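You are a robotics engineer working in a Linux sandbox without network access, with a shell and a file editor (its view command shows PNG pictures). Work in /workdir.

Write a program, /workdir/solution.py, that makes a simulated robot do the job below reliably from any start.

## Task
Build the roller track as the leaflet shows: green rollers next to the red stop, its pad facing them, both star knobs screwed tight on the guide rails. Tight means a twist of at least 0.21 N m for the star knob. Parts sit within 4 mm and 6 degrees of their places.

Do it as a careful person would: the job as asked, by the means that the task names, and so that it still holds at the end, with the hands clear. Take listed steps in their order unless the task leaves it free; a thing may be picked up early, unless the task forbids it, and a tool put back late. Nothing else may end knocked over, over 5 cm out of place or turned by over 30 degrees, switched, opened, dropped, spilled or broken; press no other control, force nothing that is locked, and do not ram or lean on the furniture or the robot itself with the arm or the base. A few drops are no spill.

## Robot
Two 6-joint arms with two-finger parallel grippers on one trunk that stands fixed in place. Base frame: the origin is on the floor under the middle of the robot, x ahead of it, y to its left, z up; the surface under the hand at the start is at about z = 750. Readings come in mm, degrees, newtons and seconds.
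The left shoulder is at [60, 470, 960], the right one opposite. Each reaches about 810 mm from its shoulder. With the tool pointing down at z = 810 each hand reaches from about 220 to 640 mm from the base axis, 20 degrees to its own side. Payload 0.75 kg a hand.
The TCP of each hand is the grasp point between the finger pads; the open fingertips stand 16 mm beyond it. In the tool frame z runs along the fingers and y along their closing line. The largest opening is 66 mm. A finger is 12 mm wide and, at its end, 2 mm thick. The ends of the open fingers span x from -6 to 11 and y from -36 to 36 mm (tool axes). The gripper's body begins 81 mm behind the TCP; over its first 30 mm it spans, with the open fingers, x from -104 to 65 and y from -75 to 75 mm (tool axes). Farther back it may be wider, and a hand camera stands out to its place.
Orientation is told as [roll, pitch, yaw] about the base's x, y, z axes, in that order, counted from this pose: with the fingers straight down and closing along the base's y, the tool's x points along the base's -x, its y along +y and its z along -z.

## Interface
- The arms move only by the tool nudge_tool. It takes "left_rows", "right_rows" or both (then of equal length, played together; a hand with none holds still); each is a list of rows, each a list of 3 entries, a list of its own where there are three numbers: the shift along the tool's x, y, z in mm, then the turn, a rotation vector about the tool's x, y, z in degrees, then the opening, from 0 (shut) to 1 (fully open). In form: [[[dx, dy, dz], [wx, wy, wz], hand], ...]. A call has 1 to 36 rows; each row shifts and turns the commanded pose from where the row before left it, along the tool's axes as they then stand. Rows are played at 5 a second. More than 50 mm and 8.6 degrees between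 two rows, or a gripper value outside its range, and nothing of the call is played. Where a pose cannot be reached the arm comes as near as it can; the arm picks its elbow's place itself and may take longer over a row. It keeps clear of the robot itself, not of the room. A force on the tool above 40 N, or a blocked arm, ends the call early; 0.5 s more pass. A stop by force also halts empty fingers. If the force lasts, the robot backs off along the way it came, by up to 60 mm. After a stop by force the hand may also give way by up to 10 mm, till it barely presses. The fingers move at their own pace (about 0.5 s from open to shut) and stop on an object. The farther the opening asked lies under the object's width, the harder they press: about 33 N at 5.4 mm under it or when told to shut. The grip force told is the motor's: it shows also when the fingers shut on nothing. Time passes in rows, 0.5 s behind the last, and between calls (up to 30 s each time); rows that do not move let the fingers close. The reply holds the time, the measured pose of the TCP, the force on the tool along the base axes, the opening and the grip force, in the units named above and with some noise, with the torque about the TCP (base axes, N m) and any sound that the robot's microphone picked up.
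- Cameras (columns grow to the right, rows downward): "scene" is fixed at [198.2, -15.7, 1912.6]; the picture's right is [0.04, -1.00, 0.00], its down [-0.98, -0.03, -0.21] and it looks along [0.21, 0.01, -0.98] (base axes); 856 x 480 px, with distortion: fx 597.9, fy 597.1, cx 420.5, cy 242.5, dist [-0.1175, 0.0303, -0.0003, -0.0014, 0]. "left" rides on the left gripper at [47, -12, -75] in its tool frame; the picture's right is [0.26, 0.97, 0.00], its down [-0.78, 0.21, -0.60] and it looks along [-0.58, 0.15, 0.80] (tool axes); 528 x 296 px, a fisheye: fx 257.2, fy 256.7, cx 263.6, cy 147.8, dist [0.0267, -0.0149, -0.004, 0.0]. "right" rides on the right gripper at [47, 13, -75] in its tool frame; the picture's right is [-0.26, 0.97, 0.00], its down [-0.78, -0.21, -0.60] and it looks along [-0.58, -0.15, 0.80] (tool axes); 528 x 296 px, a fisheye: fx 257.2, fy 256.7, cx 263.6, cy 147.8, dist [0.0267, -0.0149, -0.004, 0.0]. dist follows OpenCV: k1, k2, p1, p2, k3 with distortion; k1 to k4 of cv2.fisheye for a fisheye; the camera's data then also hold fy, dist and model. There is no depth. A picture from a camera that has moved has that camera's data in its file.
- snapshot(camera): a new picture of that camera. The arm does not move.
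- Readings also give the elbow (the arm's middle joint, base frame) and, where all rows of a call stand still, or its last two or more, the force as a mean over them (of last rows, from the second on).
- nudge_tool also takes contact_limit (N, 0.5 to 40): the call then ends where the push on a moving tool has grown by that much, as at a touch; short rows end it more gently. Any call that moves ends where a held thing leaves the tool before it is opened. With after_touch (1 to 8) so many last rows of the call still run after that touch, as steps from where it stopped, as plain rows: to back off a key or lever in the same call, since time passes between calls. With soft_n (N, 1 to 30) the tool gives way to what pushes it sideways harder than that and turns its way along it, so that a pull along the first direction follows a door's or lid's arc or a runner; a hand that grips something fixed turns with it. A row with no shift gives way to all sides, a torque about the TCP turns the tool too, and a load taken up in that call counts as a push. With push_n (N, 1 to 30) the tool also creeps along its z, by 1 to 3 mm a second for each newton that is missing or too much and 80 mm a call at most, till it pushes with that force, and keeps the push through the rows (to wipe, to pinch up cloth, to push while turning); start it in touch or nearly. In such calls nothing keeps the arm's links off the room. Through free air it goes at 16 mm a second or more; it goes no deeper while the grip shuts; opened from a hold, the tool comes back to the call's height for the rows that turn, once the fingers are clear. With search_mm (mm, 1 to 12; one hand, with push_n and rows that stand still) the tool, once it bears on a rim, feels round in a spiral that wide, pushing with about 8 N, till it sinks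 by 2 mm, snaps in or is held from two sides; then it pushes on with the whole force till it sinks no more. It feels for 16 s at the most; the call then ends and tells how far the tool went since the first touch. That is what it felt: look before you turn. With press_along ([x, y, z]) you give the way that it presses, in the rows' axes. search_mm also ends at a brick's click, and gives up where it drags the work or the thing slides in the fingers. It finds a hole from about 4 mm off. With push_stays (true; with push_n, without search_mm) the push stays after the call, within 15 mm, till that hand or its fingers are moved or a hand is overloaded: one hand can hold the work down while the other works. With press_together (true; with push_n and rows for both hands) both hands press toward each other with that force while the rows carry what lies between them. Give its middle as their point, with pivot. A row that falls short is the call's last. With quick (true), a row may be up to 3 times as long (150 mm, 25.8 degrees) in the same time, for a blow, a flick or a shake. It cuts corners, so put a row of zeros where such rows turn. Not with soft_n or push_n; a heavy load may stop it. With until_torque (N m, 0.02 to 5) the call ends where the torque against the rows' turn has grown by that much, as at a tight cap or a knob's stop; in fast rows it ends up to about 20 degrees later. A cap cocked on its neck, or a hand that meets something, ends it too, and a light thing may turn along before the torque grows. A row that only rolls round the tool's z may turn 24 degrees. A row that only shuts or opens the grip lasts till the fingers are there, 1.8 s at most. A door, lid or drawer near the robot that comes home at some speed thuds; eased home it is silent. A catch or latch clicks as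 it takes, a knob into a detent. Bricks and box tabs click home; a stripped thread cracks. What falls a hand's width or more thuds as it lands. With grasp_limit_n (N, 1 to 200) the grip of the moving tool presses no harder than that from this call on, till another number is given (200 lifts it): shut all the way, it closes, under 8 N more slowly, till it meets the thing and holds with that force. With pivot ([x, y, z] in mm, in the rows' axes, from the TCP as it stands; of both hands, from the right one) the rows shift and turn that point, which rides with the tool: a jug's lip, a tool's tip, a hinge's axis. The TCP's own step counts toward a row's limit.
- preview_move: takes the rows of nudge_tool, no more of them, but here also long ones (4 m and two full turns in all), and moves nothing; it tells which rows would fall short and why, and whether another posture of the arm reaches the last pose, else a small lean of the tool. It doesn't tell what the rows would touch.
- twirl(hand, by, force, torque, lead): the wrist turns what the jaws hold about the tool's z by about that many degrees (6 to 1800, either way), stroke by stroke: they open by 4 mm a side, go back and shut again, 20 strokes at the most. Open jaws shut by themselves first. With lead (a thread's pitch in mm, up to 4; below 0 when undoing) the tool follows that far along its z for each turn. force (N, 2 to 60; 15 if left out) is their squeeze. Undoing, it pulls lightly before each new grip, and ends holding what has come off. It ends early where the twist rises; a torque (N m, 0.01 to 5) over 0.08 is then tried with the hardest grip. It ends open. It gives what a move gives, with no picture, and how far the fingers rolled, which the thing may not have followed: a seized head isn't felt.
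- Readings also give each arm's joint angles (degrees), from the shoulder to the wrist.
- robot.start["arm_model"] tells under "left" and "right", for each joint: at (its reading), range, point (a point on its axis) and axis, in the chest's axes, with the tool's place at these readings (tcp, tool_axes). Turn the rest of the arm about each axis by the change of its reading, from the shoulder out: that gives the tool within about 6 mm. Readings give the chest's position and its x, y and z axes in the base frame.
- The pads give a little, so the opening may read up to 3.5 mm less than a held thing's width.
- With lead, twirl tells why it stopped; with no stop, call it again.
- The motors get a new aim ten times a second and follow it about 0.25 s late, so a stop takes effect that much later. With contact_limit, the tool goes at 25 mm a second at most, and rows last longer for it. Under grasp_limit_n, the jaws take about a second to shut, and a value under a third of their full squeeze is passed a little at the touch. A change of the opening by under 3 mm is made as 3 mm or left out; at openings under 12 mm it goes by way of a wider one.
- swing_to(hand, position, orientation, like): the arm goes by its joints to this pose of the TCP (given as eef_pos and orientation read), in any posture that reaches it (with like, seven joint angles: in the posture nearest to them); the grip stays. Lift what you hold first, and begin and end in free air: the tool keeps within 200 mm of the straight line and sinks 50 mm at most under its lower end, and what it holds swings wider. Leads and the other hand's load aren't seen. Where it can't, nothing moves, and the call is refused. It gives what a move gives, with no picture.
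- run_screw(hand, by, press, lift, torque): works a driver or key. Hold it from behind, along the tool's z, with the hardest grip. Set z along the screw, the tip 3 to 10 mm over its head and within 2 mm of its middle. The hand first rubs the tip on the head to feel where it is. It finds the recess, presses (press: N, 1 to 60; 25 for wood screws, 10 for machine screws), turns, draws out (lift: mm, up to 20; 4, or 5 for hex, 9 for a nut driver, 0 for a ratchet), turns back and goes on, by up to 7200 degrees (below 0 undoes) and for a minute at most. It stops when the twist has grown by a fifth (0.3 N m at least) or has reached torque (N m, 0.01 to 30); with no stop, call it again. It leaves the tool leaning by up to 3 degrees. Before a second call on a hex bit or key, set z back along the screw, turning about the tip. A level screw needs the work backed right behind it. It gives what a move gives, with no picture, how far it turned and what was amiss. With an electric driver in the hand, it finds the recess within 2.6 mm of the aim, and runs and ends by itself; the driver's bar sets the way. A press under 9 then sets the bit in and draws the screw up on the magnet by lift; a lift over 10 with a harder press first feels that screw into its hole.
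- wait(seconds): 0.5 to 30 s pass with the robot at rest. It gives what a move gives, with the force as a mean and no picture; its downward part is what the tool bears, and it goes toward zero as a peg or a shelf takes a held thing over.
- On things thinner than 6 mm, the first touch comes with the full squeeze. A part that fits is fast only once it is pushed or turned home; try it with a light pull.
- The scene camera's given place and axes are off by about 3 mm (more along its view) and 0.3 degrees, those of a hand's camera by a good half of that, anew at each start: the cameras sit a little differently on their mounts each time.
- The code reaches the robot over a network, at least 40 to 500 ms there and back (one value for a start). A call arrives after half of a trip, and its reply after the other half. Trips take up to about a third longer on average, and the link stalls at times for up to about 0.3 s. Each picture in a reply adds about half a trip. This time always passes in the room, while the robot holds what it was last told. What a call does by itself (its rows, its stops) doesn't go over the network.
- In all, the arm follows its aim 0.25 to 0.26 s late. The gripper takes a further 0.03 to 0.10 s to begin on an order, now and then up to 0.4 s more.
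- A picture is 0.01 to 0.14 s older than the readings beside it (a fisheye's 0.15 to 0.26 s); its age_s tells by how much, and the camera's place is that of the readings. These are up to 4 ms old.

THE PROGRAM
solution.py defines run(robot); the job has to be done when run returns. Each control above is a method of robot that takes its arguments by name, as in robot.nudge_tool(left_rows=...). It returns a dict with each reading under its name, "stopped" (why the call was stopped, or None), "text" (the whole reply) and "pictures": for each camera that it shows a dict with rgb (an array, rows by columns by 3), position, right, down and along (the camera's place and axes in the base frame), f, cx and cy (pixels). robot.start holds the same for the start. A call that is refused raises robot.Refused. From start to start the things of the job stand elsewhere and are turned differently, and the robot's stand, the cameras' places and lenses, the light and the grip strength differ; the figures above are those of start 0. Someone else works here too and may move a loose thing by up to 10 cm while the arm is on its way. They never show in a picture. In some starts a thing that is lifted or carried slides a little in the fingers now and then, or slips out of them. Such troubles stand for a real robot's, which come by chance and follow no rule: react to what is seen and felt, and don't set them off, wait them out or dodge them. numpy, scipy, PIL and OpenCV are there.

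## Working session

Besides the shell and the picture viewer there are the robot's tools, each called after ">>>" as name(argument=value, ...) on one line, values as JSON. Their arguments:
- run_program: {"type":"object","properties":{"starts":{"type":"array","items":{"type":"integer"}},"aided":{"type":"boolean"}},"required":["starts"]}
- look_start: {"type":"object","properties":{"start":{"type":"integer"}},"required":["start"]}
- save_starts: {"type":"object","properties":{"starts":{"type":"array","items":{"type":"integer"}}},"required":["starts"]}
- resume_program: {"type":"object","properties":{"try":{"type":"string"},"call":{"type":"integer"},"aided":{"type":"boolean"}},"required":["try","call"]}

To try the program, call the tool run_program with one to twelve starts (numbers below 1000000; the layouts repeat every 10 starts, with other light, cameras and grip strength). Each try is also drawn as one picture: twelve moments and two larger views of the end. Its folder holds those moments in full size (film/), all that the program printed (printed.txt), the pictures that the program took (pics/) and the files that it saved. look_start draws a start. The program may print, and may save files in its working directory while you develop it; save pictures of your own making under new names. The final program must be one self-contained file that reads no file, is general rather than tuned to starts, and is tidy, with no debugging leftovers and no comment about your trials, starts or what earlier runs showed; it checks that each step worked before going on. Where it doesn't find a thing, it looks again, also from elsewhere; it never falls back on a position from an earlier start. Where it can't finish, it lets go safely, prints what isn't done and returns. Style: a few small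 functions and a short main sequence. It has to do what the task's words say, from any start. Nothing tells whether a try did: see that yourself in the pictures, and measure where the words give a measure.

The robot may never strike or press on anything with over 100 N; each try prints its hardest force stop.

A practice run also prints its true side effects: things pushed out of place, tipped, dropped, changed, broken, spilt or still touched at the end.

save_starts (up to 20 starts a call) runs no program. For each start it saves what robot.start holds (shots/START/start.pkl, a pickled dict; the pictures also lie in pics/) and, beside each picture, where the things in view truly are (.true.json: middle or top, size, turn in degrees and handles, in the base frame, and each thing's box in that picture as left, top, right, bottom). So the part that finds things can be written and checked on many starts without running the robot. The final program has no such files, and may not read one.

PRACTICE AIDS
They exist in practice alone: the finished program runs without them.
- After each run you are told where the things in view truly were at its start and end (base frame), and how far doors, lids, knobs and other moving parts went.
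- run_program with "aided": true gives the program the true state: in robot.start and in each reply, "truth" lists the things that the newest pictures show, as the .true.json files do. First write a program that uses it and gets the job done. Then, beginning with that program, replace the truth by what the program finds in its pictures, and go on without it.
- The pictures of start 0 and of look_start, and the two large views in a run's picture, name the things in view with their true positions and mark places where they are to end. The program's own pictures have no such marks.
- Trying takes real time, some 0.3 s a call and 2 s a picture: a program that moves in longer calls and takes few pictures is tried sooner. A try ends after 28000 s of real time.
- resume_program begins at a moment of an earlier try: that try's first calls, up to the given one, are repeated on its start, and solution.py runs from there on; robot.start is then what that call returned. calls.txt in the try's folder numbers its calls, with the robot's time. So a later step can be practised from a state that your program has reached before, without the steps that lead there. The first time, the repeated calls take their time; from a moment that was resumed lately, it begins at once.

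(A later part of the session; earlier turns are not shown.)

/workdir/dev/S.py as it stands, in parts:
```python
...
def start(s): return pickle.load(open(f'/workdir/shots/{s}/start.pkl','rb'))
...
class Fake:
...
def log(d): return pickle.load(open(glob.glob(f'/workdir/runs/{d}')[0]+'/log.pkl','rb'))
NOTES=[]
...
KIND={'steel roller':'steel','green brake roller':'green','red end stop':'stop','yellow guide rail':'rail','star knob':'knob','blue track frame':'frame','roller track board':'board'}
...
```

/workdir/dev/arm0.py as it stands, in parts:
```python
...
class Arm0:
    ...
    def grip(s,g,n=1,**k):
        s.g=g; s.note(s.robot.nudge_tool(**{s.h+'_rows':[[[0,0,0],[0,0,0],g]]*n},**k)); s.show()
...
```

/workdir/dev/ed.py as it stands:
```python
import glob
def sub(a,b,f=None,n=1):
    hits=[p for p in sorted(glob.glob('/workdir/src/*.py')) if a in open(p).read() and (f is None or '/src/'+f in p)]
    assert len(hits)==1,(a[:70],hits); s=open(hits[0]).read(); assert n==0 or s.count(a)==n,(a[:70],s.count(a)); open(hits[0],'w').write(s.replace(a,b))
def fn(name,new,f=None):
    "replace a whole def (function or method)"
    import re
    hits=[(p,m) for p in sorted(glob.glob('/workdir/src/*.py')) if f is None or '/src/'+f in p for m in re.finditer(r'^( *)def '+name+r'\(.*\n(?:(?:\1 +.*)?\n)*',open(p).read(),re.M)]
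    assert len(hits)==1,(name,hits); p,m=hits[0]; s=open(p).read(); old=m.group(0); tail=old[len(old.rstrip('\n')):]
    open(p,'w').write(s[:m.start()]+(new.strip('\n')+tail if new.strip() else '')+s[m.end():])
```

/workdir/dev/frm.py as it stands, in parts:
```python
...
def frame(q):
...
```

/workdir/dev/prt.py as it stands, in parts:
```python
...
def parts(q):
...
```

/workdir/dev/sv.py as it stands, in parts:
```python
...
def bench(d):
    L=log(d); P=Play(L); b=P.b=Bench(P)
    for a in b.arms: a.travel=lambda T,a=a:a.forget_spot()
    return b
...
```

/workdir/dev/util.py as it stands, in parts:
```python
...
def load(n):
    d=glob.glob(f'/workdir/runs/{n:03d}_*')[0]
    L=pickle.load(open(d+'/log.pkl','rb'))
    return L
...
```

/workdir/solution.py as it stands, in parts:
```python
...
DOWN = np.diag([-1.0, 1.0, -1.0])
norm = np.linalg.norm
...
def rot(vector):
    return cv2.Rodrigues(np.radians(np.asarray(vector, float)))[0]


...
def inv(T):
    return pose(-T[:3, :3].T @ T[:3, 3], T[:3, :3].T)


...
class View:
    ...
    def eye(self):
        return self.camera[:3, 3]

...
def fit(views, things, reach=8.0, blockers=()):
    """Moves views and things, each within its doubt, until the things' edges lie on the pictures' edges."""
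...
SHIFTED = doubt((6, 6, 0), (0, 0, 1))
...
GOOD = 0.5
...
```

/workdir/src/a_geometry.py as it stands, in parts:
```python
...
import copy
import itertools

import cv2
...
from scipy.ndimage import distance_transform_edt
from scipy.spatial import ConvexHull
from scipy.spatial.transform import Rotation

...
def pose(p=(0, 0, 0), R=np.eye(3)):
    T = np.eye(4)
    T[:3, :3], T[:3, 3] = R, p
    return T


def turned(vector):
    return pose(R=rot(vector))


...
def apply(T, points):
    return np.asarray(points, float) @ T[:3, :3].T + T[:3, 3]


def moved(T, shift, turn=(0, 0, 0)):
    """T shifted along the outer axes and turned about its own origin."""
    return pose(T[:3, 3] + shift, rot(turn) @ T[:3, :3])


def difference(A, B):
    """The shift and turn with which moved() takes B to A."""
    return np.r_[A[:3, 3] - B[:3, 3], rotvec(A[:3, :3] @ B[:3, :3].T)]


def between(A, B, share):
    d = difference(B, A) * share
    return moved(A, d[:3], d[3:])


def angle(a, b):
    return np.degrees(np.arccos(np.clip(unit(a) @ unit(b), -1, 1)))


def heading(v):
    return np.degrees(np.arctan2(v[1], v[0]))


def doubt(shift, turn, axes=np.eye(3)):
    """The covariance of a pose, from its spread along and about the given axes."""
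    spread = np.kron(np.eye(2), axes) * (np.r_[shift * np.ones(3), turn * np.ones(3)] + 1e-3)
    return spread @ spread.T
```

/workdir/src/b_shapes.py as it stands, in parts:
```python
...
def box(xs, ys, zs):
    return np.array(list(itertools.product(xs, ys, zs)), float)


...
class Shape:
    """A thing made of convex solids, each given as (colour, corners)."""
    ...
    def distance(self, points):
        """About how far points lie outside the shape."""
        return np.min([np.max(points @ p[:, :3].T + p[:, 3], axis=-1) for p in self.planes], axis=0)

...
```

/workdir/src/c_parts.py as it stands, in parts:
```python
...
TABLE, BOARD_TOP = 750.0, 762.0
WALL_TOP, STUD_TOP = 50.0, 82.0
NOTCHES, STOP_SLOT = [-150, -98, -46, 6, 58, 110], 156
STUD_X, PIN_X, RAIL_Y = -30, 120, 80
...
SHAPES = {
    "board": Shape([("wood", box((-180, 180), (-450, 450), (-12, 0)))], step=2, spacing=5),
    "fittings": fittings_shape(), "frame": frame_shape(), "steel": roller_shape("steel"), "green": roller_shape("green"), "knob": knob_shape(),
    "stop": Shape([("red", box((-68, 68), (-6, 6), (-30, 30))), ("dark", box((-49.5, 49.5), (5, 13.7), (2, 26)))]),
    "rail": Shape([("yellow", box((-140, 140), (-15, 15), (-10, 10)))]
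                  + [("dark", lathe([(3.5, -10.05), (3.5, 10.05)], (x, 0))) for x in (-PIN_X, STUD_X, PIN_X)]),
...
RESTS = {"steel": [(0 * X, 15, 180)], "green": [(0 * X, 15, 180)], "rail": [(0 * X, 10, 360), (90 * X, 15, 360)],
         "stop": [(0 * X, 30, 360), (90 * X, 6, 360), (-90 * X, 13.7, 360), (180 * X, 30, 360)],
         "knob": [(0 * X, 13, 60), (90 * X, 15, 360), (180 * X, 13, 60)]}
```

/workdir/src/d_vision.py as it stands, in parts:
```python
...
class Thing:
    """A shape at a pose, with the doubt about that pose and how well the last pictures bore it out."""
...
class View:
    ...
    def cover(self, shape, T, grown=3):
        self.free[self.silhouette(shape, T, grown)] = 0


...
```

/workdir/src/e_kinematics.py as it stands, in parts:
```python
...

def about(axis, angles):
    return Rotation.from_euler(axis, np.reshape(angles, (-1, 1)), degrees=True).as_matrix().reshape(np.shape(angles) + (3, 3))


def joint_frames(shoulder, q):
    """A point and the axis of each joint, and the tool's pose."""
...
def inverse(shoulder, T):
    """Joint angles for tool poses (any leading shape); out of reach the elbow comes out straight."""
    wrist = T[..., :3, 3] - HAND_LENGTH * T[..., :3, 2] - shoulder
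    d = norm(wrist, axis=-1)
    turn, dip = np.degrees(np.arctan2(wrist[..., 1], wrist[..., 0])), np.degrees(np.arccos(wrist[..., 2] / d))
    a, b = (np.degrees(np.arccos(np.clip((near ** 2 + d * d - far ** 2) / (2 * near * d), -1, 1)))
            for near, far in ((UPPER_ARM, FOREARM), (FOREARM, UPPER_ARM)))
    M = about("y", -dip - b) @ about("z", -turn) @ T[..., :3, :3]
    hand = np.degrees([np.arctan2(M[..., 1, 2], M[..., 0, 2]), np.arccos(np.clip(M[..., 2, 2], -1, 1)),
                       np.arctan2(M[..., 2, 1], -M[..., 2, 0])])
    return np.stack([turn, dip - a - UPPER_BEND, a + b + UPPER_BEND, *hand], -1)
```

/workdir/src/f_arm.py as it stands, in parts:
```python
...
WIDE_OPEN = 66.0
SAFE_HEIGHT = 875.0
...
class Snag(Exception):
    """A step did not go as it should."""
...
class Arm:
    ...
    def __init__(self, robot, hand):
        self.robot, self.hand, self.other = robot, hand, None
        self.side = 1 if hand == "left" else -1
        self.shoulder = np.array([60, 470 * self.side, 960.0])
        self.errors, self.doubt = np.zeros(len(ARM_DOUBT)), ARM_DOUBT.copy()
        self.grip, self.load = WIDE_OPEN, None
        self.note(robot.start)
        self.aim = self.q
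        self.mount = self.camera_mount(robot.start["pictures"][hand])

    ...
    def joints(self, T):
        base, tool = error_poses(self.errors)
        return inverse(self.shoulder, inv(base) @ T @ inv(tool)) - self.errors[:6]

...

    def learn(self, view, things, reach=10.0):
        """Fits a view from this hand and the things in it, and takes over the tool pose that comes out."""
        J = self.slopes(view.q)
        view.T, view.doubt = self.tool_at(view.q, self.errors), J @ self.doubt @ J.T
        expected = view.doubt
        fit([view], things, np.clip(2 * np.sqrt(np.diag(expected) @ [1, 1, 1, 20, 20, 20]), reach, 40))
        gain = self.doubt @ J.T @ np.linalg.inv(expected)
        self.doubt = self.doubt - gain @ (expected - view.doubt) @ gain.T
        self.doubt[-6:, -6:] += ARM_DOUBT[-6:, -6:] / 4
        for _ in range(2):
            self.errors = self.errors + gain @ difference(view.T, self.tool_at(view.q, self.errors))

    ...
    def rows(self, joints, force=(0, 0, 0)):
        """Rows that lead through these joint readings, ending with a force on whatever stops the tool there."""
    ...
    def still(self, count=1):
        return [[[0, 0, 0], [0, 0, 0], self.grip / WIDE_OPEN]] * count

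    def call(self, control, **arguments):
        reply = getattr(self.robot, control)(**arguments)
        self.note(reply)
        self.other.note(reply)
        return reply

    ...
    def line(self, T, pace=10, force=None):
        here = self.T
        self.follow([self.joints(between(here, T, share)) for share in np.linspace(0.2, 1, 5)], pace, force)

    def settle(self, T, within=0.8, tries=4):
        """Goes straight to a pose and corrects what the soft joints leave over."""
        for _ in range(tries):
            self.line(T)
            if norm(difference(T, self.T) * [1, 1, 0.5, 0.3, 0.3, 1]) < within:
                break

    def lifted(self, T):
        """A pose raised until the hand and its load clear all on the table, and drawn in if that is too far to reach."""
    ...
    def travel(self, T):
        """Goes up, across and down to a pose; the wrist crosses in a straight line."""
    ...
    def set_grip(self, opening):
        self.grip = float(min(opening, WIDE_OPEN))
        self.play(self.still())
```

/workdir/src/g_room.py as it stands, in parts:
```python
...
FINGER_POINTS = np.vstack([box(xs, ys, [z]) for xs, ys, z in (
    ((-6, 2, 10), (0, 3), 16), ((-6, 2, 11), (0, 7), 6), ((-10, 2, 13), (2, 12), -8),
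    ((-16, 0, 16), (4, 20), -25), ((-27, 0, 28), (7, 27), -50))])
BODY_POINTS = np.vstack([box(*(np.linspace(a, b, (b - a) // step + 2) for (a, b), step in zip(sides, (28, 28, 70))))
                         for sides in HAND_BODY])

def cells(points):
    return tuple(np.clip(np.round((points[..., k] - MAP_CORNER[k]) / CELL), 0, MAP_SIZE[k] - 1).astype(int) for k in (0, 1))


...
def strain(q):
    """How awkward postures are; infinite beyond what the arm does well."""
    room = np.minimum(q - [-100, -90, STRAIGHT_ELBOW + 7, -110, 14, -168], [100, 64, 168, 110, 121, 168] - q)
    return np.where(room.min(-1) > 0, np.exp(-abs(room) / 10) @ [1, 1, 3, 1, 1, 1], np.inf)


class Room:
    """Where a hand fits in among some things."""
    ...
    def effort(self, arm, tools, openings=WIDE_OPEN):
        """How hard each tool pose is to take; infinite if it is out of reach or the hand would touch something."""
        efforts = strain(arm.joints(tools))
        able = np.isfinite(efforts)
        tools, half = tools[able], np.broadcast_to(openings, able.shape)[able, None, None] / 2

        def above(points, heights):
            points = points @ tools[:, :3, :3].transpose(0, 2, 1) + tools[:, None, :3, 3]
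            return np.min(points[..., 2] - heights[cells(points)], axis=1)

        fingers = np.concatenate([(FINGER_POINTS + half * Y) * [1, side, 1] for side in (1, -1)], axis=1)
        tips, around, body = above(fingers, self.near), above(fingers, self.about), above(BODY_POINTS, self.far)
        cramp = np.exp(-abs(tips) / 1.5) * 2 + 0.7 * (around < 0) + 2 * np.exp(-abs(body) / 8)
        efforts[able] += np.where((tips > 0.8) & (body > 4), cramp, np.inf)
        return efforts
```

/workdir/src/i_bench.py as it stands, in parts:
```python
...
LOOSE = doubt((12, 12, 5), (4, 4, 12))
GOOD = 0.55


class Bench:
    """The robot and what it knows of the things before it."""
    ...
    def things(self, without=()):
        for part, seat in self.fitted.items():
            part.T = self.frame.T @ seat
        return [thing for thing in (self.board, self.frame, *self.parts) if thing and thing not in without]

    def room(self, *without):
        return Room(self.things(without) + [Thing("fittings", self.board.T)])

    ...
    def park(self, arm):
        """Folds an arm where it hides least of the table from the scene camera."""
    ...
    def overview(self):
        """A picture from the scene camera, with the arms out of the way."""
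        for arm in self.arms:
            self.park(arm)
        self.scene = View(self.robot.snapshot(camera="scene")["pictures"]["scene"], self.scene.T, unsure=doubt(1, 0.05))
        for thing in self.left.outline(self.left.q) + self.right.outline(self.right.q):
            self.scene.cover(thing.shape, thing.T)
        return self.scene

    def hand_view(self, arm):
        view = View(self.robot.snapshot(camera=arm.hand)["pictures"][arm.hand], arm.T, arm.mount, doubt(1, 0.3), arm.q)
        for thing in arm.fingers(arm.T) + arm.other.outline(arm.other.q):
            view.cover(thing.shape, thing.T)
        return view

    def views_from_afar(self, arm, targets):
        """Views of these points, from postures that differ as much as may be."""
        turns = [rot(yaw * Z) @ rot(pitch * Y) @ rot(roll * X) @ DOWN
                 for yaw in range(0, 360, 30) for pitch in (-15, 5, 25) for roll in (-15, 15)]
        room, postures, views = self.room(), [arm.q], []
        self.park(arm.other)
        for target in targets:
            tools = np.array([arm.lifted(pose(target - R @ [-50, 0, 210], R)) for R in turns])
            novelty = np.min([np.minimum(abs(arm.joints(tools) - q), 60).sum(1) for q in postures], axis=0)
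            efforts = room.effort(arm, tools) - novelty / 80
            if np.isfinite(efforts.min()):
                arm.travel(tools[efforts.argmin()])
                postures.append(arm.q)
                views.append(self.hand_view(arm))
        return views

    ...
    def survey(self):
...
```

```bash
cd /workdir/dev; export OMP_NUM_THREADS=1 OPENBLAS_NUM_THREADS=1
cat > ../src/j_routes.py <<'E'
# ---------------------------------------------------------------- grasps and routes

PLAY = 7.0  # room between an open finger and what it is to take
REGRIP = 6.0  # the effort of changing the grip
# Where parts can be held: closing axis, width, the point between the pads, and how far the tips reach past that point.
ROLLER_HOLDS = [(Y, 30, (0, 0, 0), 9), (Y, 30, (0, 0, 0), 6)]
HOLDS = {
    "steel": ROLLER_HOLDS, "green": ROLLER_HOLDS,
    "knob": [(axis, width, (0, 0, z), 7) for axis, width in ((Y, 30), (X, 33)) for z in (6, 2)],
    "rail": [(Y, 30, (x, 0, 2), 6) for x in (-35, 0, 35)] + [(Z, 20, (x, 0, 0), 4) for x in (-35, 35)],
    "stop": [(Y, 19.7, (x, 3.85, 16), 8) for x in (-35, -15, 0, 15, 35)] + [(Y, 12, (x, 0, -16), 8) for x in (-35, 0, 35)]
            + [(Z, 60, (x, y, 0), 5) for x in (-40, 0, 40) for y in (-2, 2)],
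}
ROLLER_TURNS = [spin @ turned(a * X) for spin in spins(180) for a in range(-40, 41, 10)]
SAME = {"steel": ROLLER_TURNS, "green": ROLLER_TURNS, "knob": spins(60), "rail": spins(360), "stop": spins(360)}
MEETINGS = [pose((x, 0, 990)) @ yaw @ turned(pitch * Y) @ turned(roll * X)
            for x in (400,) for yaw in spins(30) for pitch in range(-75, 76, 30) for roll in range(0, 360, 30)]

Grasp = namedtuple("Grasp", "tool width effort")
Leg = namedtuple("Leg", "arm grasp start end")


@functools.cache
def grasps(kind):
    """The ways to hold a part, as poses of the tool on the part."""
    found = []
    for (axis, width, point, bite), side, tilt in itertools.product(HOLDS[kind], (1, -1), range(0, 360, 15)):
        R = rot(tilt * axis) @ np.column_stack([X, side * axis, np.cross(X, side * axis)])
        tool = pose(point, R) @ pose((bite - 16) * Z)
        lever = norm(np.cross(point, axis))
        if SHAPES[kind].distance(apply(tool, BODY_POINTS)).min() > 8 and (SAME[kind] is not ROLLER_TURNS or R[2, 2] < -0.4):
            found.append(Grasp(tool, width, (lever / 30) ** 2 + 4 / bite + 0.5 * abs(R[0, 2])))
    return found


def hand_balls(grasp):
    """Middles and radii of balls that cover an open hand."""
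    finger = np.array([(2, 2, 10, 10), (2, 6, -6, 13), (0, 12, -25, 19), (-12, 17, -52, 22), (14, 17, -52, 22)])
    balls = [(finger + (0, grasp.width / 2 + PLAY / 2, 0, 0)) * (1, side, 1, 1) for side in (1, -1)]
    balls += [(0, y, -97, 34) for y in (-52, 0, 52)] + [(x, 0, -104, 38) for x in (-78, -40)] + [(48, 0, -88, 32)]
    balls = np.vstack(balls + [(0, 0, z, 52) for z in (-140, -200)])
    return apply(grasp.tool, balls[:, :3]), balls[:, 3]


def clashes(these, those):
    """The effort of having two hands in these and those grasps at once; infinite where they would touch."""
    middles, radii = (np.concatenate(x) for x in zip(*map(hand_balls, those)))
    gaps = np.array([(cdist(middles, m) - r - radii[:, None]).reshape(len(those), -1).min(1) for m, r in map(hand_balls, these)])
    return np.where(gaps > 0, 3 * np.exp(-abs(gaps) / 10), np.inf)


def free_spots(bench, part, room):
    """Poses in which a part can be set down on the board, clear of all else."""
    spots = []
    for tilt, height, period in RESTS[part.kind][:2 if part.kind == "knob" else 1]:
        middles = apply(bench.board.T, box(range(-150, 151, 15), range(-420, 421, 15), [height]))
        for spin in spins(30, period):
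            R = (spin @ turned(tilt))[:3, :3]
            outline = cells(middles[:, None] + part.shape.points[::20] @ R.T)
            free = middles[((abs(room.heights[outline] - BOARD_TOP) < 3) & (room.far[outline] < BOARD_TOP + 3)).all(1)]
            spots += [pose(middle, R) for middle in np.random.default_rng(len(spots)).permutation(free)[:20]]
    return spots


class Routes:
    """The easiest ways to get a part into each grasp of each arm, by setting it down or handing it over if need be."""

    def __init__(self, bench, part, regrips):
        self.bench, self.part, self.room = bench, part, bench.room(part)
        self.nodes = list(itertools.product(bench.arms, grasps(part.kind)))
        count = len(self.nodes)
        graph = np.full((count + 1, count + 1), np.inf)
        self.places, self.via = [part.T], np.zeros(graph.shape, int)
        graph[-1, :-1] = self.efforts([part.T], self.room).min(1)
        if regrips:
            meeting = np.full((count, count), np.inf)
            meeting[:count // 2, count // 2:] = meeting[count // 2:, :count // 2] = clashes(*[grasps(part.kind)] * 2)
            self.connect(graph, free_spots(bench, part, self.room), np.zeros((count, count)))
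            self.connect(graph, MEETINGS[::len(SAME[part.kind]) | 1], meeting)
        graph[:, :-1] += [grasp.effort for _, grasp in self.nodes]
        self.costs, self.before = dijkstra(graph, indices=count, return_predecessors=True)

    def efforts(self, places, room):
        """How hard it is to hold the part: by place, by the turn that leaves it the same, and by node."""
        tools, widths, _ = map(np.array, zip(*grasps(self.part.kind)))
        tools = (np.reshape(places, (-1, 1, 4, 4)) @ SAME[self.part.kind])[:, :, None] @ tools
        return np.concatenate([room.effort(arm, tools, np.minimum(widths + PLAY, WIDE_OPEN)) for arm in self.bench.arms], axis=2)

    def connect(self, graph, places, extra):
        for T, efforts in zip(places, self.efforts(places, self.room).min(1)):
            able = np.flatnonzero(np.isfinite(efforts))
            pairs = np.ix_(able, able)
            costs = efforts[able, None] + efforts[able] + extra[pairs] + REGRIP
            self.via[pairs] = np.where(costs < graph[pairs], len(self.places), self.via[pairs])
            graph[pairs] = np.minimum(costs, graph[pairs])
            self.places.append(T)

    def best(self, goals, room, fits=lambda grasp: True):
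        """The effort and the legs of the easiest route to any of the goals, ending in a grasp that fits."""
        unfit = [0 if fits(grasp) else np.inf for _, grasp in self.nodes]
        totals = self.costs[:-1] + unfit + 2 * self.efforts(goals, room)
        if not np.isfinite(totals).any():
            return np.inf, []
        goal, turn, node = np.unravel_index(totals.argmin(), totals.shape)
        turns = SAME[self.part.kind]
        legs, end = [], goals[goal] @ turns[turn]
        while True:
            before = self.before[node]
            place = self.places[self.via[before, node]]
            easiest = self.efforts([place], self.room)[0].argmin(0)
            legs.insert(0, Leg(*self.nodes[node], place @ turns[easiest[node]], end))
            if before == len(self.nodes):
                return totals.min(), legs
            node, end = before, place @ turns[easiest[before]]


E
python3 - <<'E'
from ed import *
sub("import itertools\n","import functools\nimport itertools\nfrom collections import namedtuple\n")
sub("from scipy.spatial import ConvexHull\n","from scipy.sparse.csgraph import dijkstra\nfrom scipy.spatial import ConvexHull\nfrom scipy.spatial.distance import cdist\n")
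fn('about','''
def about(axis, angles):
    K, a = np.cross(np.eye(3), axis), np.radians(angles)[..., None, None]
    return np.eye(3) + np.sin(a) * K + (1 - np.cos(a)) * (K @ K)
''')
sub('about("y", -dip - b) @ about("z", -turn)','about(Y, -dip - b) @ about(Z, -turn)')
E
cat >> S.py <<'E'
def true_bench(s):
    b=Bench(Fake(start(s))); T=log(f'008_start{20+s%10}')[0][2]['truth']
    for t in T:
        k=KIND.get(t['name']); R=rot(t['yaw']*Z)
        if k=='board': b.board=Thing(k,pose(t['centre']))
        elif k=='frame': b.frame=Thing(k,pose(t['centre']-41*Z,R))
        elif k in('steel','green'): b.parts.append(Thing(k,pose(t['centre'],R@rot(90*Z))))
        elif k=='stop': P=pose(t['centre'],{2:rot(-52*Z)@rot(90*X),4:rot(8*Z)@rot(-90*X)}.get(s%10,R@rot(90*Z))); b.parts.append(Thing(k,P@pose(-3.85*Y)))
        elif k: b.parts.append(Thing(k,pose(t['centre'],R@rot(t['tilt']*X))))
    return b
def show(legs): return ' > '.join(f"{l.arm.hand[0]}[w{l.grasp.width:.0f} x{l.grasp.tool[0,3]:.0f} t{angle((l.start@l.grasp.tool)[:3,2],-Z):.0f}/{angle((l.end@l.grasp.tool)[:3,2],-Z):.0f}]@{l.end[0,3]:.0f},{l.end[1,3]:.0f}"+'^'*int(l.end[2,3]>900) for l in legs)
E
cat > p1.py <<'E'
from S import *
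for s in map(int,sys.argv[1:]):
    b=true_bench(s%10); sg=np.sign(b.frame.T[1,0]); x=max(b.board.T[0,3]-120,340); by=b.board.T[1,3]
    for k,seat,y in (('stop',pose((156,0,61),rot(90*Z)),by),('knob',pose((-30,-80*sg,83)),-130),('rail',pose((0,-80*sg,60)),by-30)):
        b.frame.T=pose((x,y,BOARD_TOP),rot(90*sg*Z)); t0=time.time()
        p=max((p for p in b.parts if p.kind==k),key=lambda p:angle(p.T[:3,2],Z)); R=Routes(b,p,True)
        c,legs=R.best([b.frame.T@seat],R.room,lambda g:k!='knob' or g.tool[2,2]<-0.99)
        print(s,k,len(R.nodes),len(R.places),'%.1fs cost %.1f'%(time.time()-t0,c),show(legs))
E
timeout 500 ./par p1.py
```

```text
20 stop 1068 1105 5.1s cost 1.0 r[w20 x-0 t0/0]@340,-176
20 knob 192 405 0.9s cost inf 
20 rail 216 953 0.6s cost 3.5 r[w30 x-32 t15/15]@420,-50
21 stop 1068 1105 4.5s cost 11.2 r[w20 x-19 t30/45]@400,0^ > l[w12 x41 t30/45]@425,136
21 knob 192 405 0.8s cost 1.5 r[w30 x0 t0/0]@505,-160
21 rail 216 1017 0.6s cost 6.8 r[w30 x-3 t15/15]@505,-50
22 stop 1068 1105 4.9s cost 17.3 r[w60 x0 t0/52]@400,0^ > l[w12 x42 t38/72]@400,0^ > r[w20 x-0 t52/0]@340,-126
22 knob 192 405 1.1s cost inf 
22 rail 216 953 0.6s cost 6.5 r[w30 x-32 t15/15]@420,0
23 stop 1068 1105 6.4s cost 11.2 r[w20 x-19 t30/45]@400,0^ > l[w12 x41 t30/45]@425,186
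23 knob 192 405 0.9s cost 1.6 r[w30 x0 t0/0]@505,-160
23 rail 216 1017 0.9s cost 13.9 r[w30 x-0 t0/0]@515,-225 > r[w30 x-40 t30/30]@505,-0
24 stop 1068 1105 7.7s cost 17.3 r[w60 x-0 t0/33]@400,0^ > l[w12 x41 t58/58]@400,0^ > r[w20 x2 t62/15]@340,-176
24 knob 192 405 1.4s cost 1.5 r[w30 x-0 t0/0]@420,-100
24 rail 216 953 0.8s cost 3.5 r[w30 x-32 t15/15]@420,-50
25 stop 1068 1105 5.0s cost 1.2 r[w20 x2 t15/15]@340,-176
25 knob 192 405 0.9s cost 1.4 r[w30 x0 t0/0]@420,-100
25 rail 216 938 0.6s cost 3.5 r[w30 x-32 t15/15]@420,-50
26 stop 1068 1105 4.9s cost 1.3 r[w20 x-0 t0/0]@340,-126
26 knob 192 405 0.9s cost 1.4 r[w30 x-0 t0/0]@420,-100
26 rail 216 953 0.6s cost 6.5 r[w30 x-32 t15/15]@420,0
27 stop 1068 1105 5.0s cost 0.9 r[w20 x-0 t0/0]@340,-176
27 knob 192 405 0.9s cost 1.8 r[w30 x0 t0/0]@420,-100
27 rail 216 937 0.6s cost 3.5 r[w30 x-32 t15/15]@420,-50
28 stop 1068 1105 7.3s cost 10.3 r[w20 x4 t30/30]@475,0 > l[w20 x-4 t30/30]@340,186
28 knob 192 405 1.2s cost inf 
28 rail 216 953 1.0s cost 3.5 r[w30 x-38 t15/15]@420,-0
29 stop 1068 1105 7.3s cost 10.2 r[w20 x-21 t45/45]@490,25 > l[w20 x4 t30/30]@340,136
29 knob 192 405 1.4s cost 1.3 r[w30 x0 t0/0]@420,-160
29 rail 216 953 1.0s cost 2.9 r[w30 x-35 t0/0]@420,-50
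```

```bash
cd /workdir/dev; export OMP_NUM_THREADS=1 OPENBLAS_NUM_THREADS=1
python3 - <<'E'
from ed import *
sub('''[(axis, width, (0, 0, z), 7) for axis, width in ((Y, 30), (X, 33)) for z in (6, 2)],''','''[(axis, width, (0, 0, z), bite) for axis, head in ((Y, 30), (X, 33))
             for width, z, bite in ((head, 6, 7), (head, 0.5, 5), (17.2, -8, 6))],''')
sub('''        if SHAPES[kind].distance(apply(tool, BODY_POINTS)).min() > 8 and (SAME[kind] is not ROLLER_TURNS or R[2, 2] < -0.4):
''','''        fingers, body = (SHAPES[kind].distance(apply(tool, p)).min() for p in (finger_points(width), BODY_POINTS))
        if fingers > -0.5 and body > 8 and (SAME[kind] is not ROLLER_TURNS or R[2, 2] < -0.4):
''')
sub('''def cells(points):''','''def finger_points(opening):
    return np.concatenate([(FINGER_POINTS + opening / 2 * Y) * [1, side, 1] for side in (1, -1)], axis=-2)


def cells(points):''')
sub('''tools, half = tools[able], np.broadcast_to(openings, able.shape)[able, None, None] / 2''','''tools, fingers = tools[able], finger_points(np.broadcast_to(openings, able.shape)[able, None, None])''')
sub('''        fingers = np.concatenate([(FINGER_POINTS + half * Y) * [1, side, 1] for side in (1, -1)], axis=1)
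''','')
E
sed -i 's/^        b.frame.T=pose/        if k!="knob": continue\n        b.frame.T=pose/' p1.py; python3 p1.py 20 22 28
```

```text
20 knob 240 405 1.6s cost inf 
22 knob 240 405 1.5s cost inf 
28 knob 240 405 1.5s cost inf 
```

```bash
cd /workdir/dev; export OMP_NUM_THREADS=1 OPENBLAS_NUM_THREADS=1
python3 - <<'E'
from S import *
for s in (0,2):
    b=true_bench(s); p=max((p for p in b.parts if p.kind=='knob'),key=lambda p:angle(p.T[:3,2],Z)); R=Routes(b,p,True)
    d=lambda n:(R.nodes[n][0].hand[0],R.nodes[n][1].width,round(angle(R.nodes[n][1].tool[:3,2],-Z)))
    best={}
    for n in np.flatnonzero(np.isfinite(R.costs[:-1])): best[d(n)]=min(best.get(d(n),99),round(R.costs[n]))
    print(s,sorted(best.items()))
E
```

```text
0 [(('r', 30, 90), 2)]
2 [(('r', 17.2, 135), 2), (('r', 17.2, 150), 1), (('r', 17.2, 165), 1), (('r', 17.2, 180), 1), (('r', 30, 135), 2), (('r', 30, 150), 1), (('r', 30, 165), 1), (('r', 30, 180), 1)]
```

```bash
cd /workdir/dev; export OMP_NUM_THREADS=1 OPENBLAS_NUM_THREADS=1
python3 - <<'E'
from ed import *
sub("        R = rot(tilt * axis) @ np.column_stack([X, side * axis, np.cross(X, side * axis)])","        across = rot(tilt * axis) @ np.roll(axis, 1)\n        R = np.column_stack([across, side * axis, np.cross(across, side * axis)])")
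E
python3 p1.py 20 22 28;  python3 - <<'E'
from S import *
G=grasps('knob'); C=clashes(G,G); best={}
d=lambda g:(g.width,round(angle(g.tool[:3,2],-Z)))
for i,j in np.argwhere(np.isfinite(C)):
    if d(G[j])[1]<=30 and d(G[i])[1]>=90: k=d(G[i]),d(G[j])[1]; best[k]=min(best.get(k,9),round(float(C[i,j]),1))
print(sorted(best.items()))
E
```

```text
20 knob 484 405 3.5s cost 8.6 r[w33 x0 t45/45]@385,-410 > r[w30 x-0 t0/0]@420,-100
22 knob 484 405 3.1s cost 18.4 r[w17 x0 t45/45]@430,-375 > r[w33 x0 t45/45]@310,-345 > r[w33 x0 t0/0]@420,-100
28 knob 484 405 6.5s cost 17.7 r[w17 x0 t45/45]@325,-375 > r[w33 x0 t45/45]@310,-345 > r[w33 x0 t0/0]@420,-160
[(((17.2, 90), 30), 3.0), (((17.2, 105), 0), 2.2), (((17.2, 105), 15), 2.2), (((17.2, 105), 30), 2.1), (((17.2, 120), 0), 1.6), (((17.2, 120), 15), 1.5), (((17.2, 120), 30), 1.5), (((17.2, 135), 0), 1.4), (((17.2, 135), 15), 1.3), (((17.2, 135), 30), 1.3), (((17.2, 150), 0), 1.4), (((17.2, 150), 15), 1.4), (((17.2, 150), 30), 1.4), (((17.2, 165), 0), 1.5), (((17.2, 165), 15), 1.5), (((17.2, 165), 30), 1.4), (((17.2, 180), 0), 1.5), (((17.2, 180), 15), 1.5), (((17.2, 180), 30), 1.5), (((30, 90), 0), 2.8), (((30, 90), 15), 2.7), (((30, 105), 0), 2.3), (((30, 105), 15), 2.3), (((30, 105), 30), 2.2), (((30, 120), 0), 1.8), (((30, 120), 15), 1.8), (((30, 120), 30), 1.7), (((30, 135), 0), 1.4), (((30, 135), 15), 1.3), (((30, 135), 30), 1.3), (((30, 150), 0), 1.3), (((30, 150), 15), 1.3), (((30, 150), 30), 1.2), (((30, 165), 0), 1.3), (((30, 165), 15), 1.3), (((30, 165), 30), 1.3), (((30, 180), 0), 1.4), (((30, 180), 15), 1.4), (((30, 180), 30), 1.3), (((33, 90), 0), 2.5), (((33, 90), 15), 2.4), (((33, 90), 30), 2.9), (((33, 105), 0), 2.1), (((33, 105), 15), 2.0), (((33, 105), 30), 2.0), (((33, 120), 0), 1.7), (((33, 120), 15), 1.6), (((33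, 120), 30), 1.6), (((33, 135), 0), 1.3), (((33, 135), 15), 1.3), (((33, 135), 30), 1.2), (((33, 150), 0), 1.3), (((33, 150), 15), 1.3), (((33, 150), 30), 1.2), (((33, 165), 0), 1.3), (((33, 165), 15), 1.3), (((33, 165), 30), 1.3), (((33, 180), 0), 1.4), (((33, 180), 15), 1.4), (((33, 180), 30), 1.3)]
```

```bash
cd /workdir/dev; export OMP_NUM_THREADS=1 OPENBLAS_NUM_THREADS=1
python3 - <<'E'
from ed import *
sub("def learn(self, view, things, reach=10.0):","def learn(self, view, things, reach=10.0, blockers=()):")
sub("[1, 1, 1, 20, 20, 20]), reach, 40))","[1, 1, 1, 20, 20, 20]), reach, 40), blockers)")
sub("self.grip, self.load = WIDE_OPEN, None","self.grip = WIDE_OPEN\n        self.part = self.grasp = self.load = None  # what the hand holds, how, and its pose on the tool")
fn('play','''
    def play(self, rows, other_rows=None, **options):
        for first in range(0, len(rows), 36):
            some = {arm.hand + "_rows": r[first:first + 36] for arm, r in ((self, rows), (self.other, other_rows)) if r}
            reply = self.call("nudge_tool", **some, **options)
            trouble = reply["stopped"] or next((key for key in reply if "out of reach" in key), None)
            if trouble:
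                self.aim = self.q
                raise Snag(trouble)
        return reply
''')
sub('''            part.T = self.frame.T @ seat
''','''            part.T = self.frame.T @ seat
        for arm in self.arms:
            if arm.part and not arm.offers:
                arm.part.T = arm.T @ arm.load.T
''')
sub('''        for arm in self.arms:
            if arm.part and not arm.offers:
                arm.part.T = arm.T @ arm.load.T
''','')
sub('''    def views_from_afar(''','''    def look(self, arm, thing, unsure, reach=10):
        """Takes a picture from a hand and makes sure of a thing's pose in it, and of what the hand holds."""
        view = self.hand_view(arm)
        if arm.load:
            view.T, view.doubt, arm.load.doubt = np.eye(4), FIXED, SLIPPED
            before = arm.load.T
            fit([view], [arm.load], 16)
            note("  load", difference(arm.load.T, before), arm.load.support, arm.load.samples)
            view.cover(arm.load.shape, arm.load.T)
        self.board.doubt = self.frame.doubt = NUDGED
        thing.doubt, expected = unsure, thing.T
        before = arm.T
        arm.learn(view, list(dict.fromkeys([self.board, self.frame, thing])), reach, self.things([arm.part]))
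        note("  look", thing.kind, difference(thing.T, expected), thing.support, thing.samples, "arm", difference(arm.T, before)[:3])
        shot(self, arm, view, thing)
        if thing.support < SEEN:
            thing.T = expected
            raise Lost(thing)

    def views_from_afar(''')
sub("GOOD = 0.55\n","SLIPPED = doubt((4, 0.3, 4), (1, 6, 1))\nSEEN, GOOD = 0.45, 0.6\n\n\nclass Lost(Snag):\n    \"\"\"A thing is not where it was.\"\"\"\n")
E
cat > ../src/k_handling.py <<'E'
# ---------------------------------------------------------------- handling

# How far above its seat a part first meets the frame.
ENTRY = {"steel": 22.5, "green": 22.5, "stop": 19, "rail": 32, "knob": 12}


def approach(bench, arm, thing, grasp, unsure):
    """Brings the open fingers round a thing, looking at it on the way."""
    arm.grip = WIDE_OPEN
    arm.travel(arm.lifted(thing.T @ grasp.tool @ pose((35, 0, -90))))
    bench.look(arm, thing, unsure, 18)
    arm.grip = min(grasp.width + PLAY, WIDE_OPEN)
    arm.line(thing.T @ grasp.tool @ pose(-38 * Z), 20)
    bench.look(arm, thing, unsure)
    arm.settle(thing.T @ grasp.tool @ pose(-24 * Z), within=1.2)
    arm.settle(thing.T @ grasp.tool, within=1.2, tries=2)
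    note("  at grasp", difference(arm.T, thing.T @ grasp.tool))


def close(arm, grasp):
    arm.set_grip(0)
    note("  closed", arm.opening, grasp.width)
    if not -5 < arm.opening - grasp.width < 4:
        raise Snag("the fingers did not close on the part")


def let_go(arm, grasp):
    """Opens the fingers a little and draws them back."""
    if arm.part:
        arm.part.T = arm.T @ arm.load.T
    arm.part = arm.load = None
    arm.set_grip(grasp.width + PLAY)
    arm.line(arm.T @ pose(-45 * Z), 15)


def take(bench, part, leg):
    """Takes a part from where it lies, or from the other hand."""
    arm, part.T = leg.arm, leg.start
    if not arm.other.part:
        bench.park(arm.other)
    approach(bench, arm, part, leg.grasp, ASKEW)
    close(arm, leg.grasp)
    off = difference(inv(arm.T) @ part.T, inv(leg.grasp.tool))
    arm.part, arm.grasp = part, leg.grasp
    arm.load = Thing(part.kind, moved(inv(leg.grasp.tool), off[:3] * (1, 0, 1), off[3:] * Y))
    if arm.other.part:
        let_go(arm.other, arm.other.grasp)
        arm.other.line(arm.other.T @ pose(-70 * Z), 30)
        bench.park(arm.other)
    else:
        arm.line(moved(arm.T, 25 * Z))


def offer(arm, T):
    """Holds a part out at a pose, for the other hand."""
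    tool = T @ inv(arm.load.T)
    arm.travel(arm.lifted(tool @ pose(-60 * Z)))
    arm.line(tool, 20)


def lower(bench, arm, base, seat, entry):
    """Lowers the held part onto its seat on the base (the board or the frame), and tells how far it stays above."""
    def tool(height):
        return moved(base.T @ seat, height * Z) @ inv(arm.load.T)

    arm.travel(arm.lifted(tool(entry + 40)))
    if base is bench.frame:
        bench.look(arm, base, NUDGED)
    arm.line(tool(entry + 10), 20)
    if base is bench.frame:
        bench.look(arm, base, NUDGED)
    arm.settle(tool(entry + 4), within=0.6, tries=5)
    note("  hover", difference(arm.T, tool(entry + 4)))
    if arm.part.kind == "knob" and entry:
        return screw_on(bench, arm, tool)
    arm.line(tool(0), 5, force=-4 * Z)
    note("  down", difference(arm.T, tool(0)))
    return (arm.T - tool(0))[2, 3]


def put(bench, leg, base):
    """Puts the held part down at the end of a leg, and makes sure that it sits there."""
    arm, part, seat = leg.arm, leg.arm.part, inv(base.T) @ leg.end
    for _ in range(4):
        if lower(bench, arm, base, seat, ENTRY[part.kind] * (base is bench.frame)) < 3.5:
            break
    else:
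        raise Snag("the part does not go home")
    let_go(arm, leg.grasp)
    arm.grip = WIDE_OPEN
    arm.line(arm.lifted(arm.T @ pose((25, 0, -20))), 20)
    part.T = base.T @ seat
    bench.look(arm, part, ASKEW)
    off = difference(part.T, base.T @ seat)
    note("  placed", off)
    if base is bench.frame and norm(off[:3]) < 3.5 and norm(off[3:]) < 5:
        bench.fitted[part] = seat


def carry(bench, part, legs, base):
    """Follows a route as far as the next place where the part is put down."""
    for leg in legs:
        note("leg", leg.arm.hand, part.kind, leg.grasp.width, leg.start[:3, 3].round(), leg.end[:3, 3].round())
        if leg.arm.part is not part:
            take(bench, part, leg)
        if leg.end[2, 3] < SAFE_HEIGHT:
            return put(bench, leg, base if leg is legs[-1] else bench.board)
        offer(leg.arm, leg.end)


# ---------------------------------------------------------------- sliding the frame

SLIDE = 4.0  # the effort of sliding the frame
WALL = 35.8


def swept(bench, station):
    """The floor that the frame passes over on its way to a station, as a thing."""
    corners = box((-184, 184), (-102, 102), (0, WALL_TOP))
    thing = Thing("frame", np.eye(4))
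    thing.shape = Shape([("blue", np.vstack([apply(between(bench.frame.T, station, k / 4), corners) for k in range(5)]))], step=99)
    return thing


def in_the_way(bench, station):
    area = swept(bench, station).shape
    things = bench.things([bench.board, bench.frame, *bench.fitted]) + [Thing("fittings", bench.board.T)]
    return [thing for thing in things if area.distance(apply(thing.T, thing.shape.points[::3])).min() < 0]


def frame_holds(bench, station):
    """The effort of sliding the frame to a station, and the grasps of the two hands on its near wall."""
    near = -np.sign(bench.frame.T[0, 1])
    holds = [Grasp(pose((x, near * RAIL_Y, 44), rot(tilt * Y) @ DOWN) @ spin @ pose((-2.5, 0, -10)), WALL, 2 - abs(x) / 60)
             for x in (-124, -72, 84, 133) for tilt in (-15, 0, 15) for spin in spins(180)]
    room = bench.room(*[part for part in bench.fitted if part.kind in ("steel", "green")])
    tools = np.array([hold.tool for hold in holds])
    left, right = (room.effort(arm, bench.frame.T @ tools, WALL + PLAY) + strain(arm.joints(station @ tools))
                   + [hold.effort for hold in holds] for arm in bench.arms)
    efforts = left[:, None] + right + clashes(holds, holds)
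    return efforts.min(), [holds[k] for k in np.unravel_index(efforts.argmin(), efforts.shape)]


def stations(bench):
    """Poses along the board's near edge that the frame can be slid to, each with the effort of that."""
    found = []
    for y in range(-140, 81, 20):
        station = pose((max(bench.board.T[0, 3] - 120, 340), y, BOARD_TOP), rot(np.sign(bench.frame.T[1, 0]) * 90 * Z))
        blocking = in_the_way(bench, station)
        if all(thing in bench.parts for thing in blocking):
            found.append((SLIDE + frame_holds(bench, station)[0] / 4 + REGRIP * len(blocking), station))
    return found


def slide_frame(bench, station):
    """Takes the frame's near wall in both hands and slides it over the board."""
    holds = frame_holds(bench, station)[1]
    note("slide", bench.frame.T[:2, 3], station[:2, 3], [h.tool[0, 3] for h in holds])
    for arm in bench.arms:
        bench.park(arm)
    for arm, hold in zip(bench.arms, holds):
        approach(bench, arm, bench.frame, hold, NUDGED)
        close(arm, hold)
    grips, wound = [inv(bench.frame.T) @ arm.T for arm in bench.arms], np.zeros((2, 6))
    for _ in range(3):
        way = difference(station, bench.frame.T)
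        shares = np.linspace(0, 1, int(norm(way[:3]) / 8 + abs(way[5]) / 2) + 4)[1:]
        path = np.array([moved(between(bench.frame.T, station, share), Z) for share in shares])
        bench.left.play(*[arm.rows(arm.joints(path @ grip)) + arm.still(2) for arm, grip in zip(bench.arms, grips)])
        for arm, total in zip(bench.arms, wound):
            total += arm.aim - arm.q - arm.lead
            arm.aim = arm.q + arm.lead
        (a, b), (c, d) = [arm.T[:3, 3] for arm in bench.arms], [grip[:3, 3] for grip in grips]
        R = rot((heading(a - b) - heading(c - d)) * Z)
        bench.frame.T = pose([*((a + b - R @ (c + d)) / 2)[:2], BOARD_TOP], R)
        note("  slid", difference(bench.frame.T, station), a, b)
        if norm(difference(bench.frame.T, station)) < 4:
            break
    for arm, total in zip(bench.arms, wound):
        arm.aim = arm.aim + total
    bench.left.play(*[arm.rows([arm.q] * 2) for arm in bench.arms])
    for arm, hold in zip(bench.arms, holds):
        let_go(arm, hold)
    for arm in bench.arms:
        arm.line(arm.lifted(arm.T), 20)
        bench.look(arm, bench.frame, SHIFTED, 18)


E
cat > ../src/l_job.py <<'E'
# ---------------------------------------------------------------- the job

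def steps(bench):
    """The leaflet's steps, as the kind of each part and its seat on the frame."""
    def base(seat):
        return (bench.frame.T @ seat)[:3, 3]

    rollers = [pose((x, 0, 42.5), rot(90 * Z)) for x in NOTCHES]
    sides = sorted((pose(y * Y) for y in (RAIL_Y, -RAIL_Y)), key=lambda side: base(side)[0])
    return ([("steel", seat) for seat in sorted(rollers[:4], key=lambda seat: base(seat)[1])]
            + [("green", seat) for seat in sorted(rollers[4:], key=lambda seat: base(seat)[1])]
            + [("stop", pose((STOP_SLOT, 0, 61), rot(90 * Z)))]
            + [("rail", side @ pose((WALL_TOP + 10) * Z)) for side in sides]
            + [("knob", side @ pose((STUD_X, 0, WALL_TOP + 33))) for side in sides[::-1]])


def choose(bench, kind, seat):
    """The part to use, the station that the frame needs for it (None: where it is), and the route."""
    held = [arm.part for arm in bench.arms if arm.part]
    parts = held or [part for part in bench.parts if part.kind == kind and part not in bench.fitted]
    places = [(0, bench.frame.T)] + ([] if held else stations(bench))
    options = []
    for regrips in (False, True):
        for part in parts:
            routes = Routes(bench, part, regrips)
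            for effort, station in places:
                total, legs = routes.best([station @ seat], bench.room(part, station=station), kind == "knob")
                options.append((effort + total + abs(part.T[1, 3]) / 60, part, station, legs))
        total, part, station, legs = min(options, key=lambda option: option[0])
        note("choose", kind, total, station[:2, 3], len(legs))
        if total < 22:
            break
    if not legs:
        raise Snag("its place cannot be reached")
    return part, station, legs


def set_aside(bench, part, station):
    """Moves a part out of the frame's way to a station."""
    room = Room(bench.things([part]) + [Thing("fittings", bench.board.T), swept(bench, station)])
    for regrips in (False, True):
        legs = Routes(bench, part, regrips).best(free_spots(bench, part, room), room)[1]
        if legs:
            return carry(bench, part, legs, bench.board)
    raise Snag("a part is in the frame's way")


def advance(bench, kind, seat):
    """Makes the next move toward filling a seat."""
    part, station, legs = choose(bench, kind, seat)
    if station is bench.frame.T:
        carry(bench, part, legs, bench.frame)
    elif in_the_way(bench, station):
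        set_aside(bench, in_the_way(bench, station)[0], station)
    else:
        slide_frame(bench, station)


E
python3 - <<'E'
from ed import *
fn('room','''
    def room(self, *without, station=None):
        """The room among the things; with a station, as it will be once the frame stands there."""
        shift = np.eye(4) if station is None else station @ inv(self.frame.T)
        things = [Thing(t.kind, shift @ t.T) if t is self.frame or t in self.fitted else t for t in self.things(without)]
        return Room(things + [Thing("fittings", self.board.T)])
''')
sub("PLAY = 7.0  # room between an open finger and what it is to take","PLAY = 10.0  # how much wider than a part the fingers open")
sub('''fits=lambda grasp: True):
        """The effort and the legs of the easiest route to any of the goals, ending in a grasp that fits."""
        unfit = [0 if fits(grasp) else np.inf for _, grasp in self.nodes]''','''to_screw=False):
        """The effort and the legs of the easiest route to any of the goals."""
        unfit = [np.inf if to_screw and norm(grasp.tool[:3, 3] - 15 * Z) > 1 else 0 for _, grasp in self.nodes]''')
sub("        self.bench, self.part, self.room = bench, part, bench.room(part)\n","""        if SAME[part.kind] is ROLLER_TURNS:
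            part.T = part.T @ turned(heading(part.T[2, 2:0:-1] * (1, -1)) * X)
        self.bench, self.part, self.room = bench, part, bench.room(part)
""")
E
cat > rec.py <<'E'
import pickle,time,traceback,os
np.set_printoptions(suppress=True,linewidth=200,precision=1)
LOG=[]; NOTES=[]; SHOTS=[]; MARKS={}
class Rec:
    def __init__(s,robot): s._r=robot; s.start=robot.start; s.Refused=robot.Refused; LOG.clear(); LOG.append(('start',{},robot.start))
    def __getattr__(s,n):
        if n.startswith('_'): raise AttributeError(n)
        def f(**k):
            r=getattr(s._r,n)(**k); LOG.append((n,k,r))
            if r.get('stopped'): note('STOPPED',n,r['stopped'])
            return r
        return f
def note(*a): NOTES.append(f'{len(LOG)-1} '+' '.join(f'{x:.2f}' if isinstance(x,float) else ' '.join(str(x).split()) if isinstance(x,np.ndarray) else str(x) for x in a))
def shot(b,arm,view,thing): SHOTS.append((len(LOG)-1,arm.hand,view.T,view.mount,np.packbits(view.free),[(t.kind,t.T) for t in b.things([arm.part])],arm.load and (arm.load.kind,arm.load.T),arm.opening,thing.kind))
def mark(b):
    P=b.parts.index; note('MARK',len(b.fitted))
    MARKS[len(LOG)-1]=dict(board=b.board.T,frame=b.frame.T,parts=[(p.kind,p.T) for p in b.parts],fitted=[(P(p),s) for p,s in b.fitted.items()],scene=b.scene.T,pics=b.robot.start['pictures'],
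        arms=[dict(errors=a.errors.copy(),doubt=a.doubt.copy(),mount=a.mount,aim=a.aim,grip=a.grip,held=a.part and (P(a.part),tuple(a.grasp),a.load.T)) for a in b.arms],reply=[r for n,k,r in LOG if 'clock' in r][-1])
def restore(robot,run,call):
    m=RESUME if 'RESUME' in globals() else pickle.load(open(f'/workdir/runs/{run}/marks.pkl','rb'))[call]
    robot.start=dict(m['reply'],pictures=m['pics']); b=Bench(robot); b.scene.T=m['scene']
    b.board,b.frame=Thing('board',m['board']),Thing('frame',m['frame']); b.parts=[Thing(*p) for p in m['parts']]; b.fitted={b.parts[i]:s for i,s in m['fitted']}
    for a,d in zip(b.arms,m['arms']):
        a.__dict__.update(d)
        if a.held: a.part=b.parts[a.held[0]]; a.grasp=min(grasps(a.part.kind),key=lambda g:norm(g.tool-a.held[1][0])); a.load=Thing(a.part.kind,a.held[2])
    return b
def save():
    pickle.dump(LOG,open('log.pkl','wb')); pickle.dump(SHOTS,open('shots.pkl','wb')); pickle.dump(MARKS,open('marks.pkl','wb')); open('notes.txt','w').write('\n'.join(NOTES)+'\n')
_run=globals().get('run')
def run(robot):
    try: _run(Rec(robot))
    except Exception: note(traceback.format_exc()[-900:])
    finally: save()
E
echo 'def shot(*a): pass
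def mark(*a): pass' >> S.py
cat > e6.py <<'E'
def run(robot):
    b=Bench(robot); b.survey(); NOTES.clear(); note([p.kind for p in b.parts])
    for n,(kind,seat) in enumerate(steps(b)[:9]):
        for _ in range(4):
            if len(b.fitted)>n: break
            mark(b); advance(b,kind,seat)
        else: return
    mark(b)
E
./mk e6.py
```

```text
(no output)
```

>>> run_program(starts=[26], aided=true)

```text
start 26: the program ran to its end; ended at 264 s after 128 calls; force stops 0; side effects: none; picture: runs/009_start26/film.png
truly, at the start (base frame, mm): blue track frame middle [425.0, 30.0, 803.0], turned -90.0 degrees; steel roller middle [365.0, 294.0, 777.0], turned -90.0 degrees; steel roller middle [373.0, 564.0, 765.0], turned 97.0 degrees; steel roller middle [525.0, 295.0, 777.0], turned -90.0 degrees; steel roller middle [525.0, 425.0, 777.0], turned -90.0 degrees; green brake roller middle [365.0, 359.0, 777.0], turned -90.0 degrees; green brake roller middle [525.0, 360.0, 777.0], turned -90.0 degrees; red end stop middle [596.0, -413.0, 792.0], turned -172.0 degrees; yellow guide rail middle [445.0, -206.0, 772.0], turned -180.0 degrees; yellow guide rail middle [445.0, -272.0, 772.0], turned -180.0 degrees; star knob middle [305.0, -401.0, 775.0], turned -161.0 degrees; star knob middle [399.0, -321.0, 775.0], turned -83.0 degrees; roller track board middle [445.0, 30.0, 762.0], turned -90.0 degrees
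truly, at the end (base frame, mm): blue track frame middle [425.0, 30.0, 803.0], turned -90.0 degrees; steel roller middle [424.0, 24.0, 805.0], turned -90.0 degrees; steel roller middle [426.0, 180.0, 805.0], turned 90.0 degrees; steel roller middle [426.0, 76.0, 805.0], turned -90.0 degrees; steel roller middle [424.0, 128.0, 805.0], turned -90.0 degrees; green brake roller middle [365.0, 360.0, 777.0], turned -90.0 degrees; green brake roller middle [525.0, 360.0, 777.0], turned -90.0 degrees; red end stop middle [596.0, -413.0, 792.0], turned -172.0 degrees; yellow guide rail middle [445.0, -206.0, 772.0], turned -180.0 degrees; yellow guide rail middle [445.0, -272.0, 772.0], turned -180.0 degrees; star knob middle [305.0, -401.0, 775.0], turned -161.0 degrees; star knob middle [399.0, -321.0, 775.0], turned -83.0 degrees; roller track board middle [445.0, 30.0, 762.0], turned -90.0 degrees
truly, parts that move: middle left locker door turns from 0 (shut) to 100 (open) degrees: 0 at the start, 0 to 0 on the way, 0 at the end; bottom left locker door turns from 0 (shut) to 100 (open) degrees: 0 at the start, 0 to 0 on the way, 0 at the end
```

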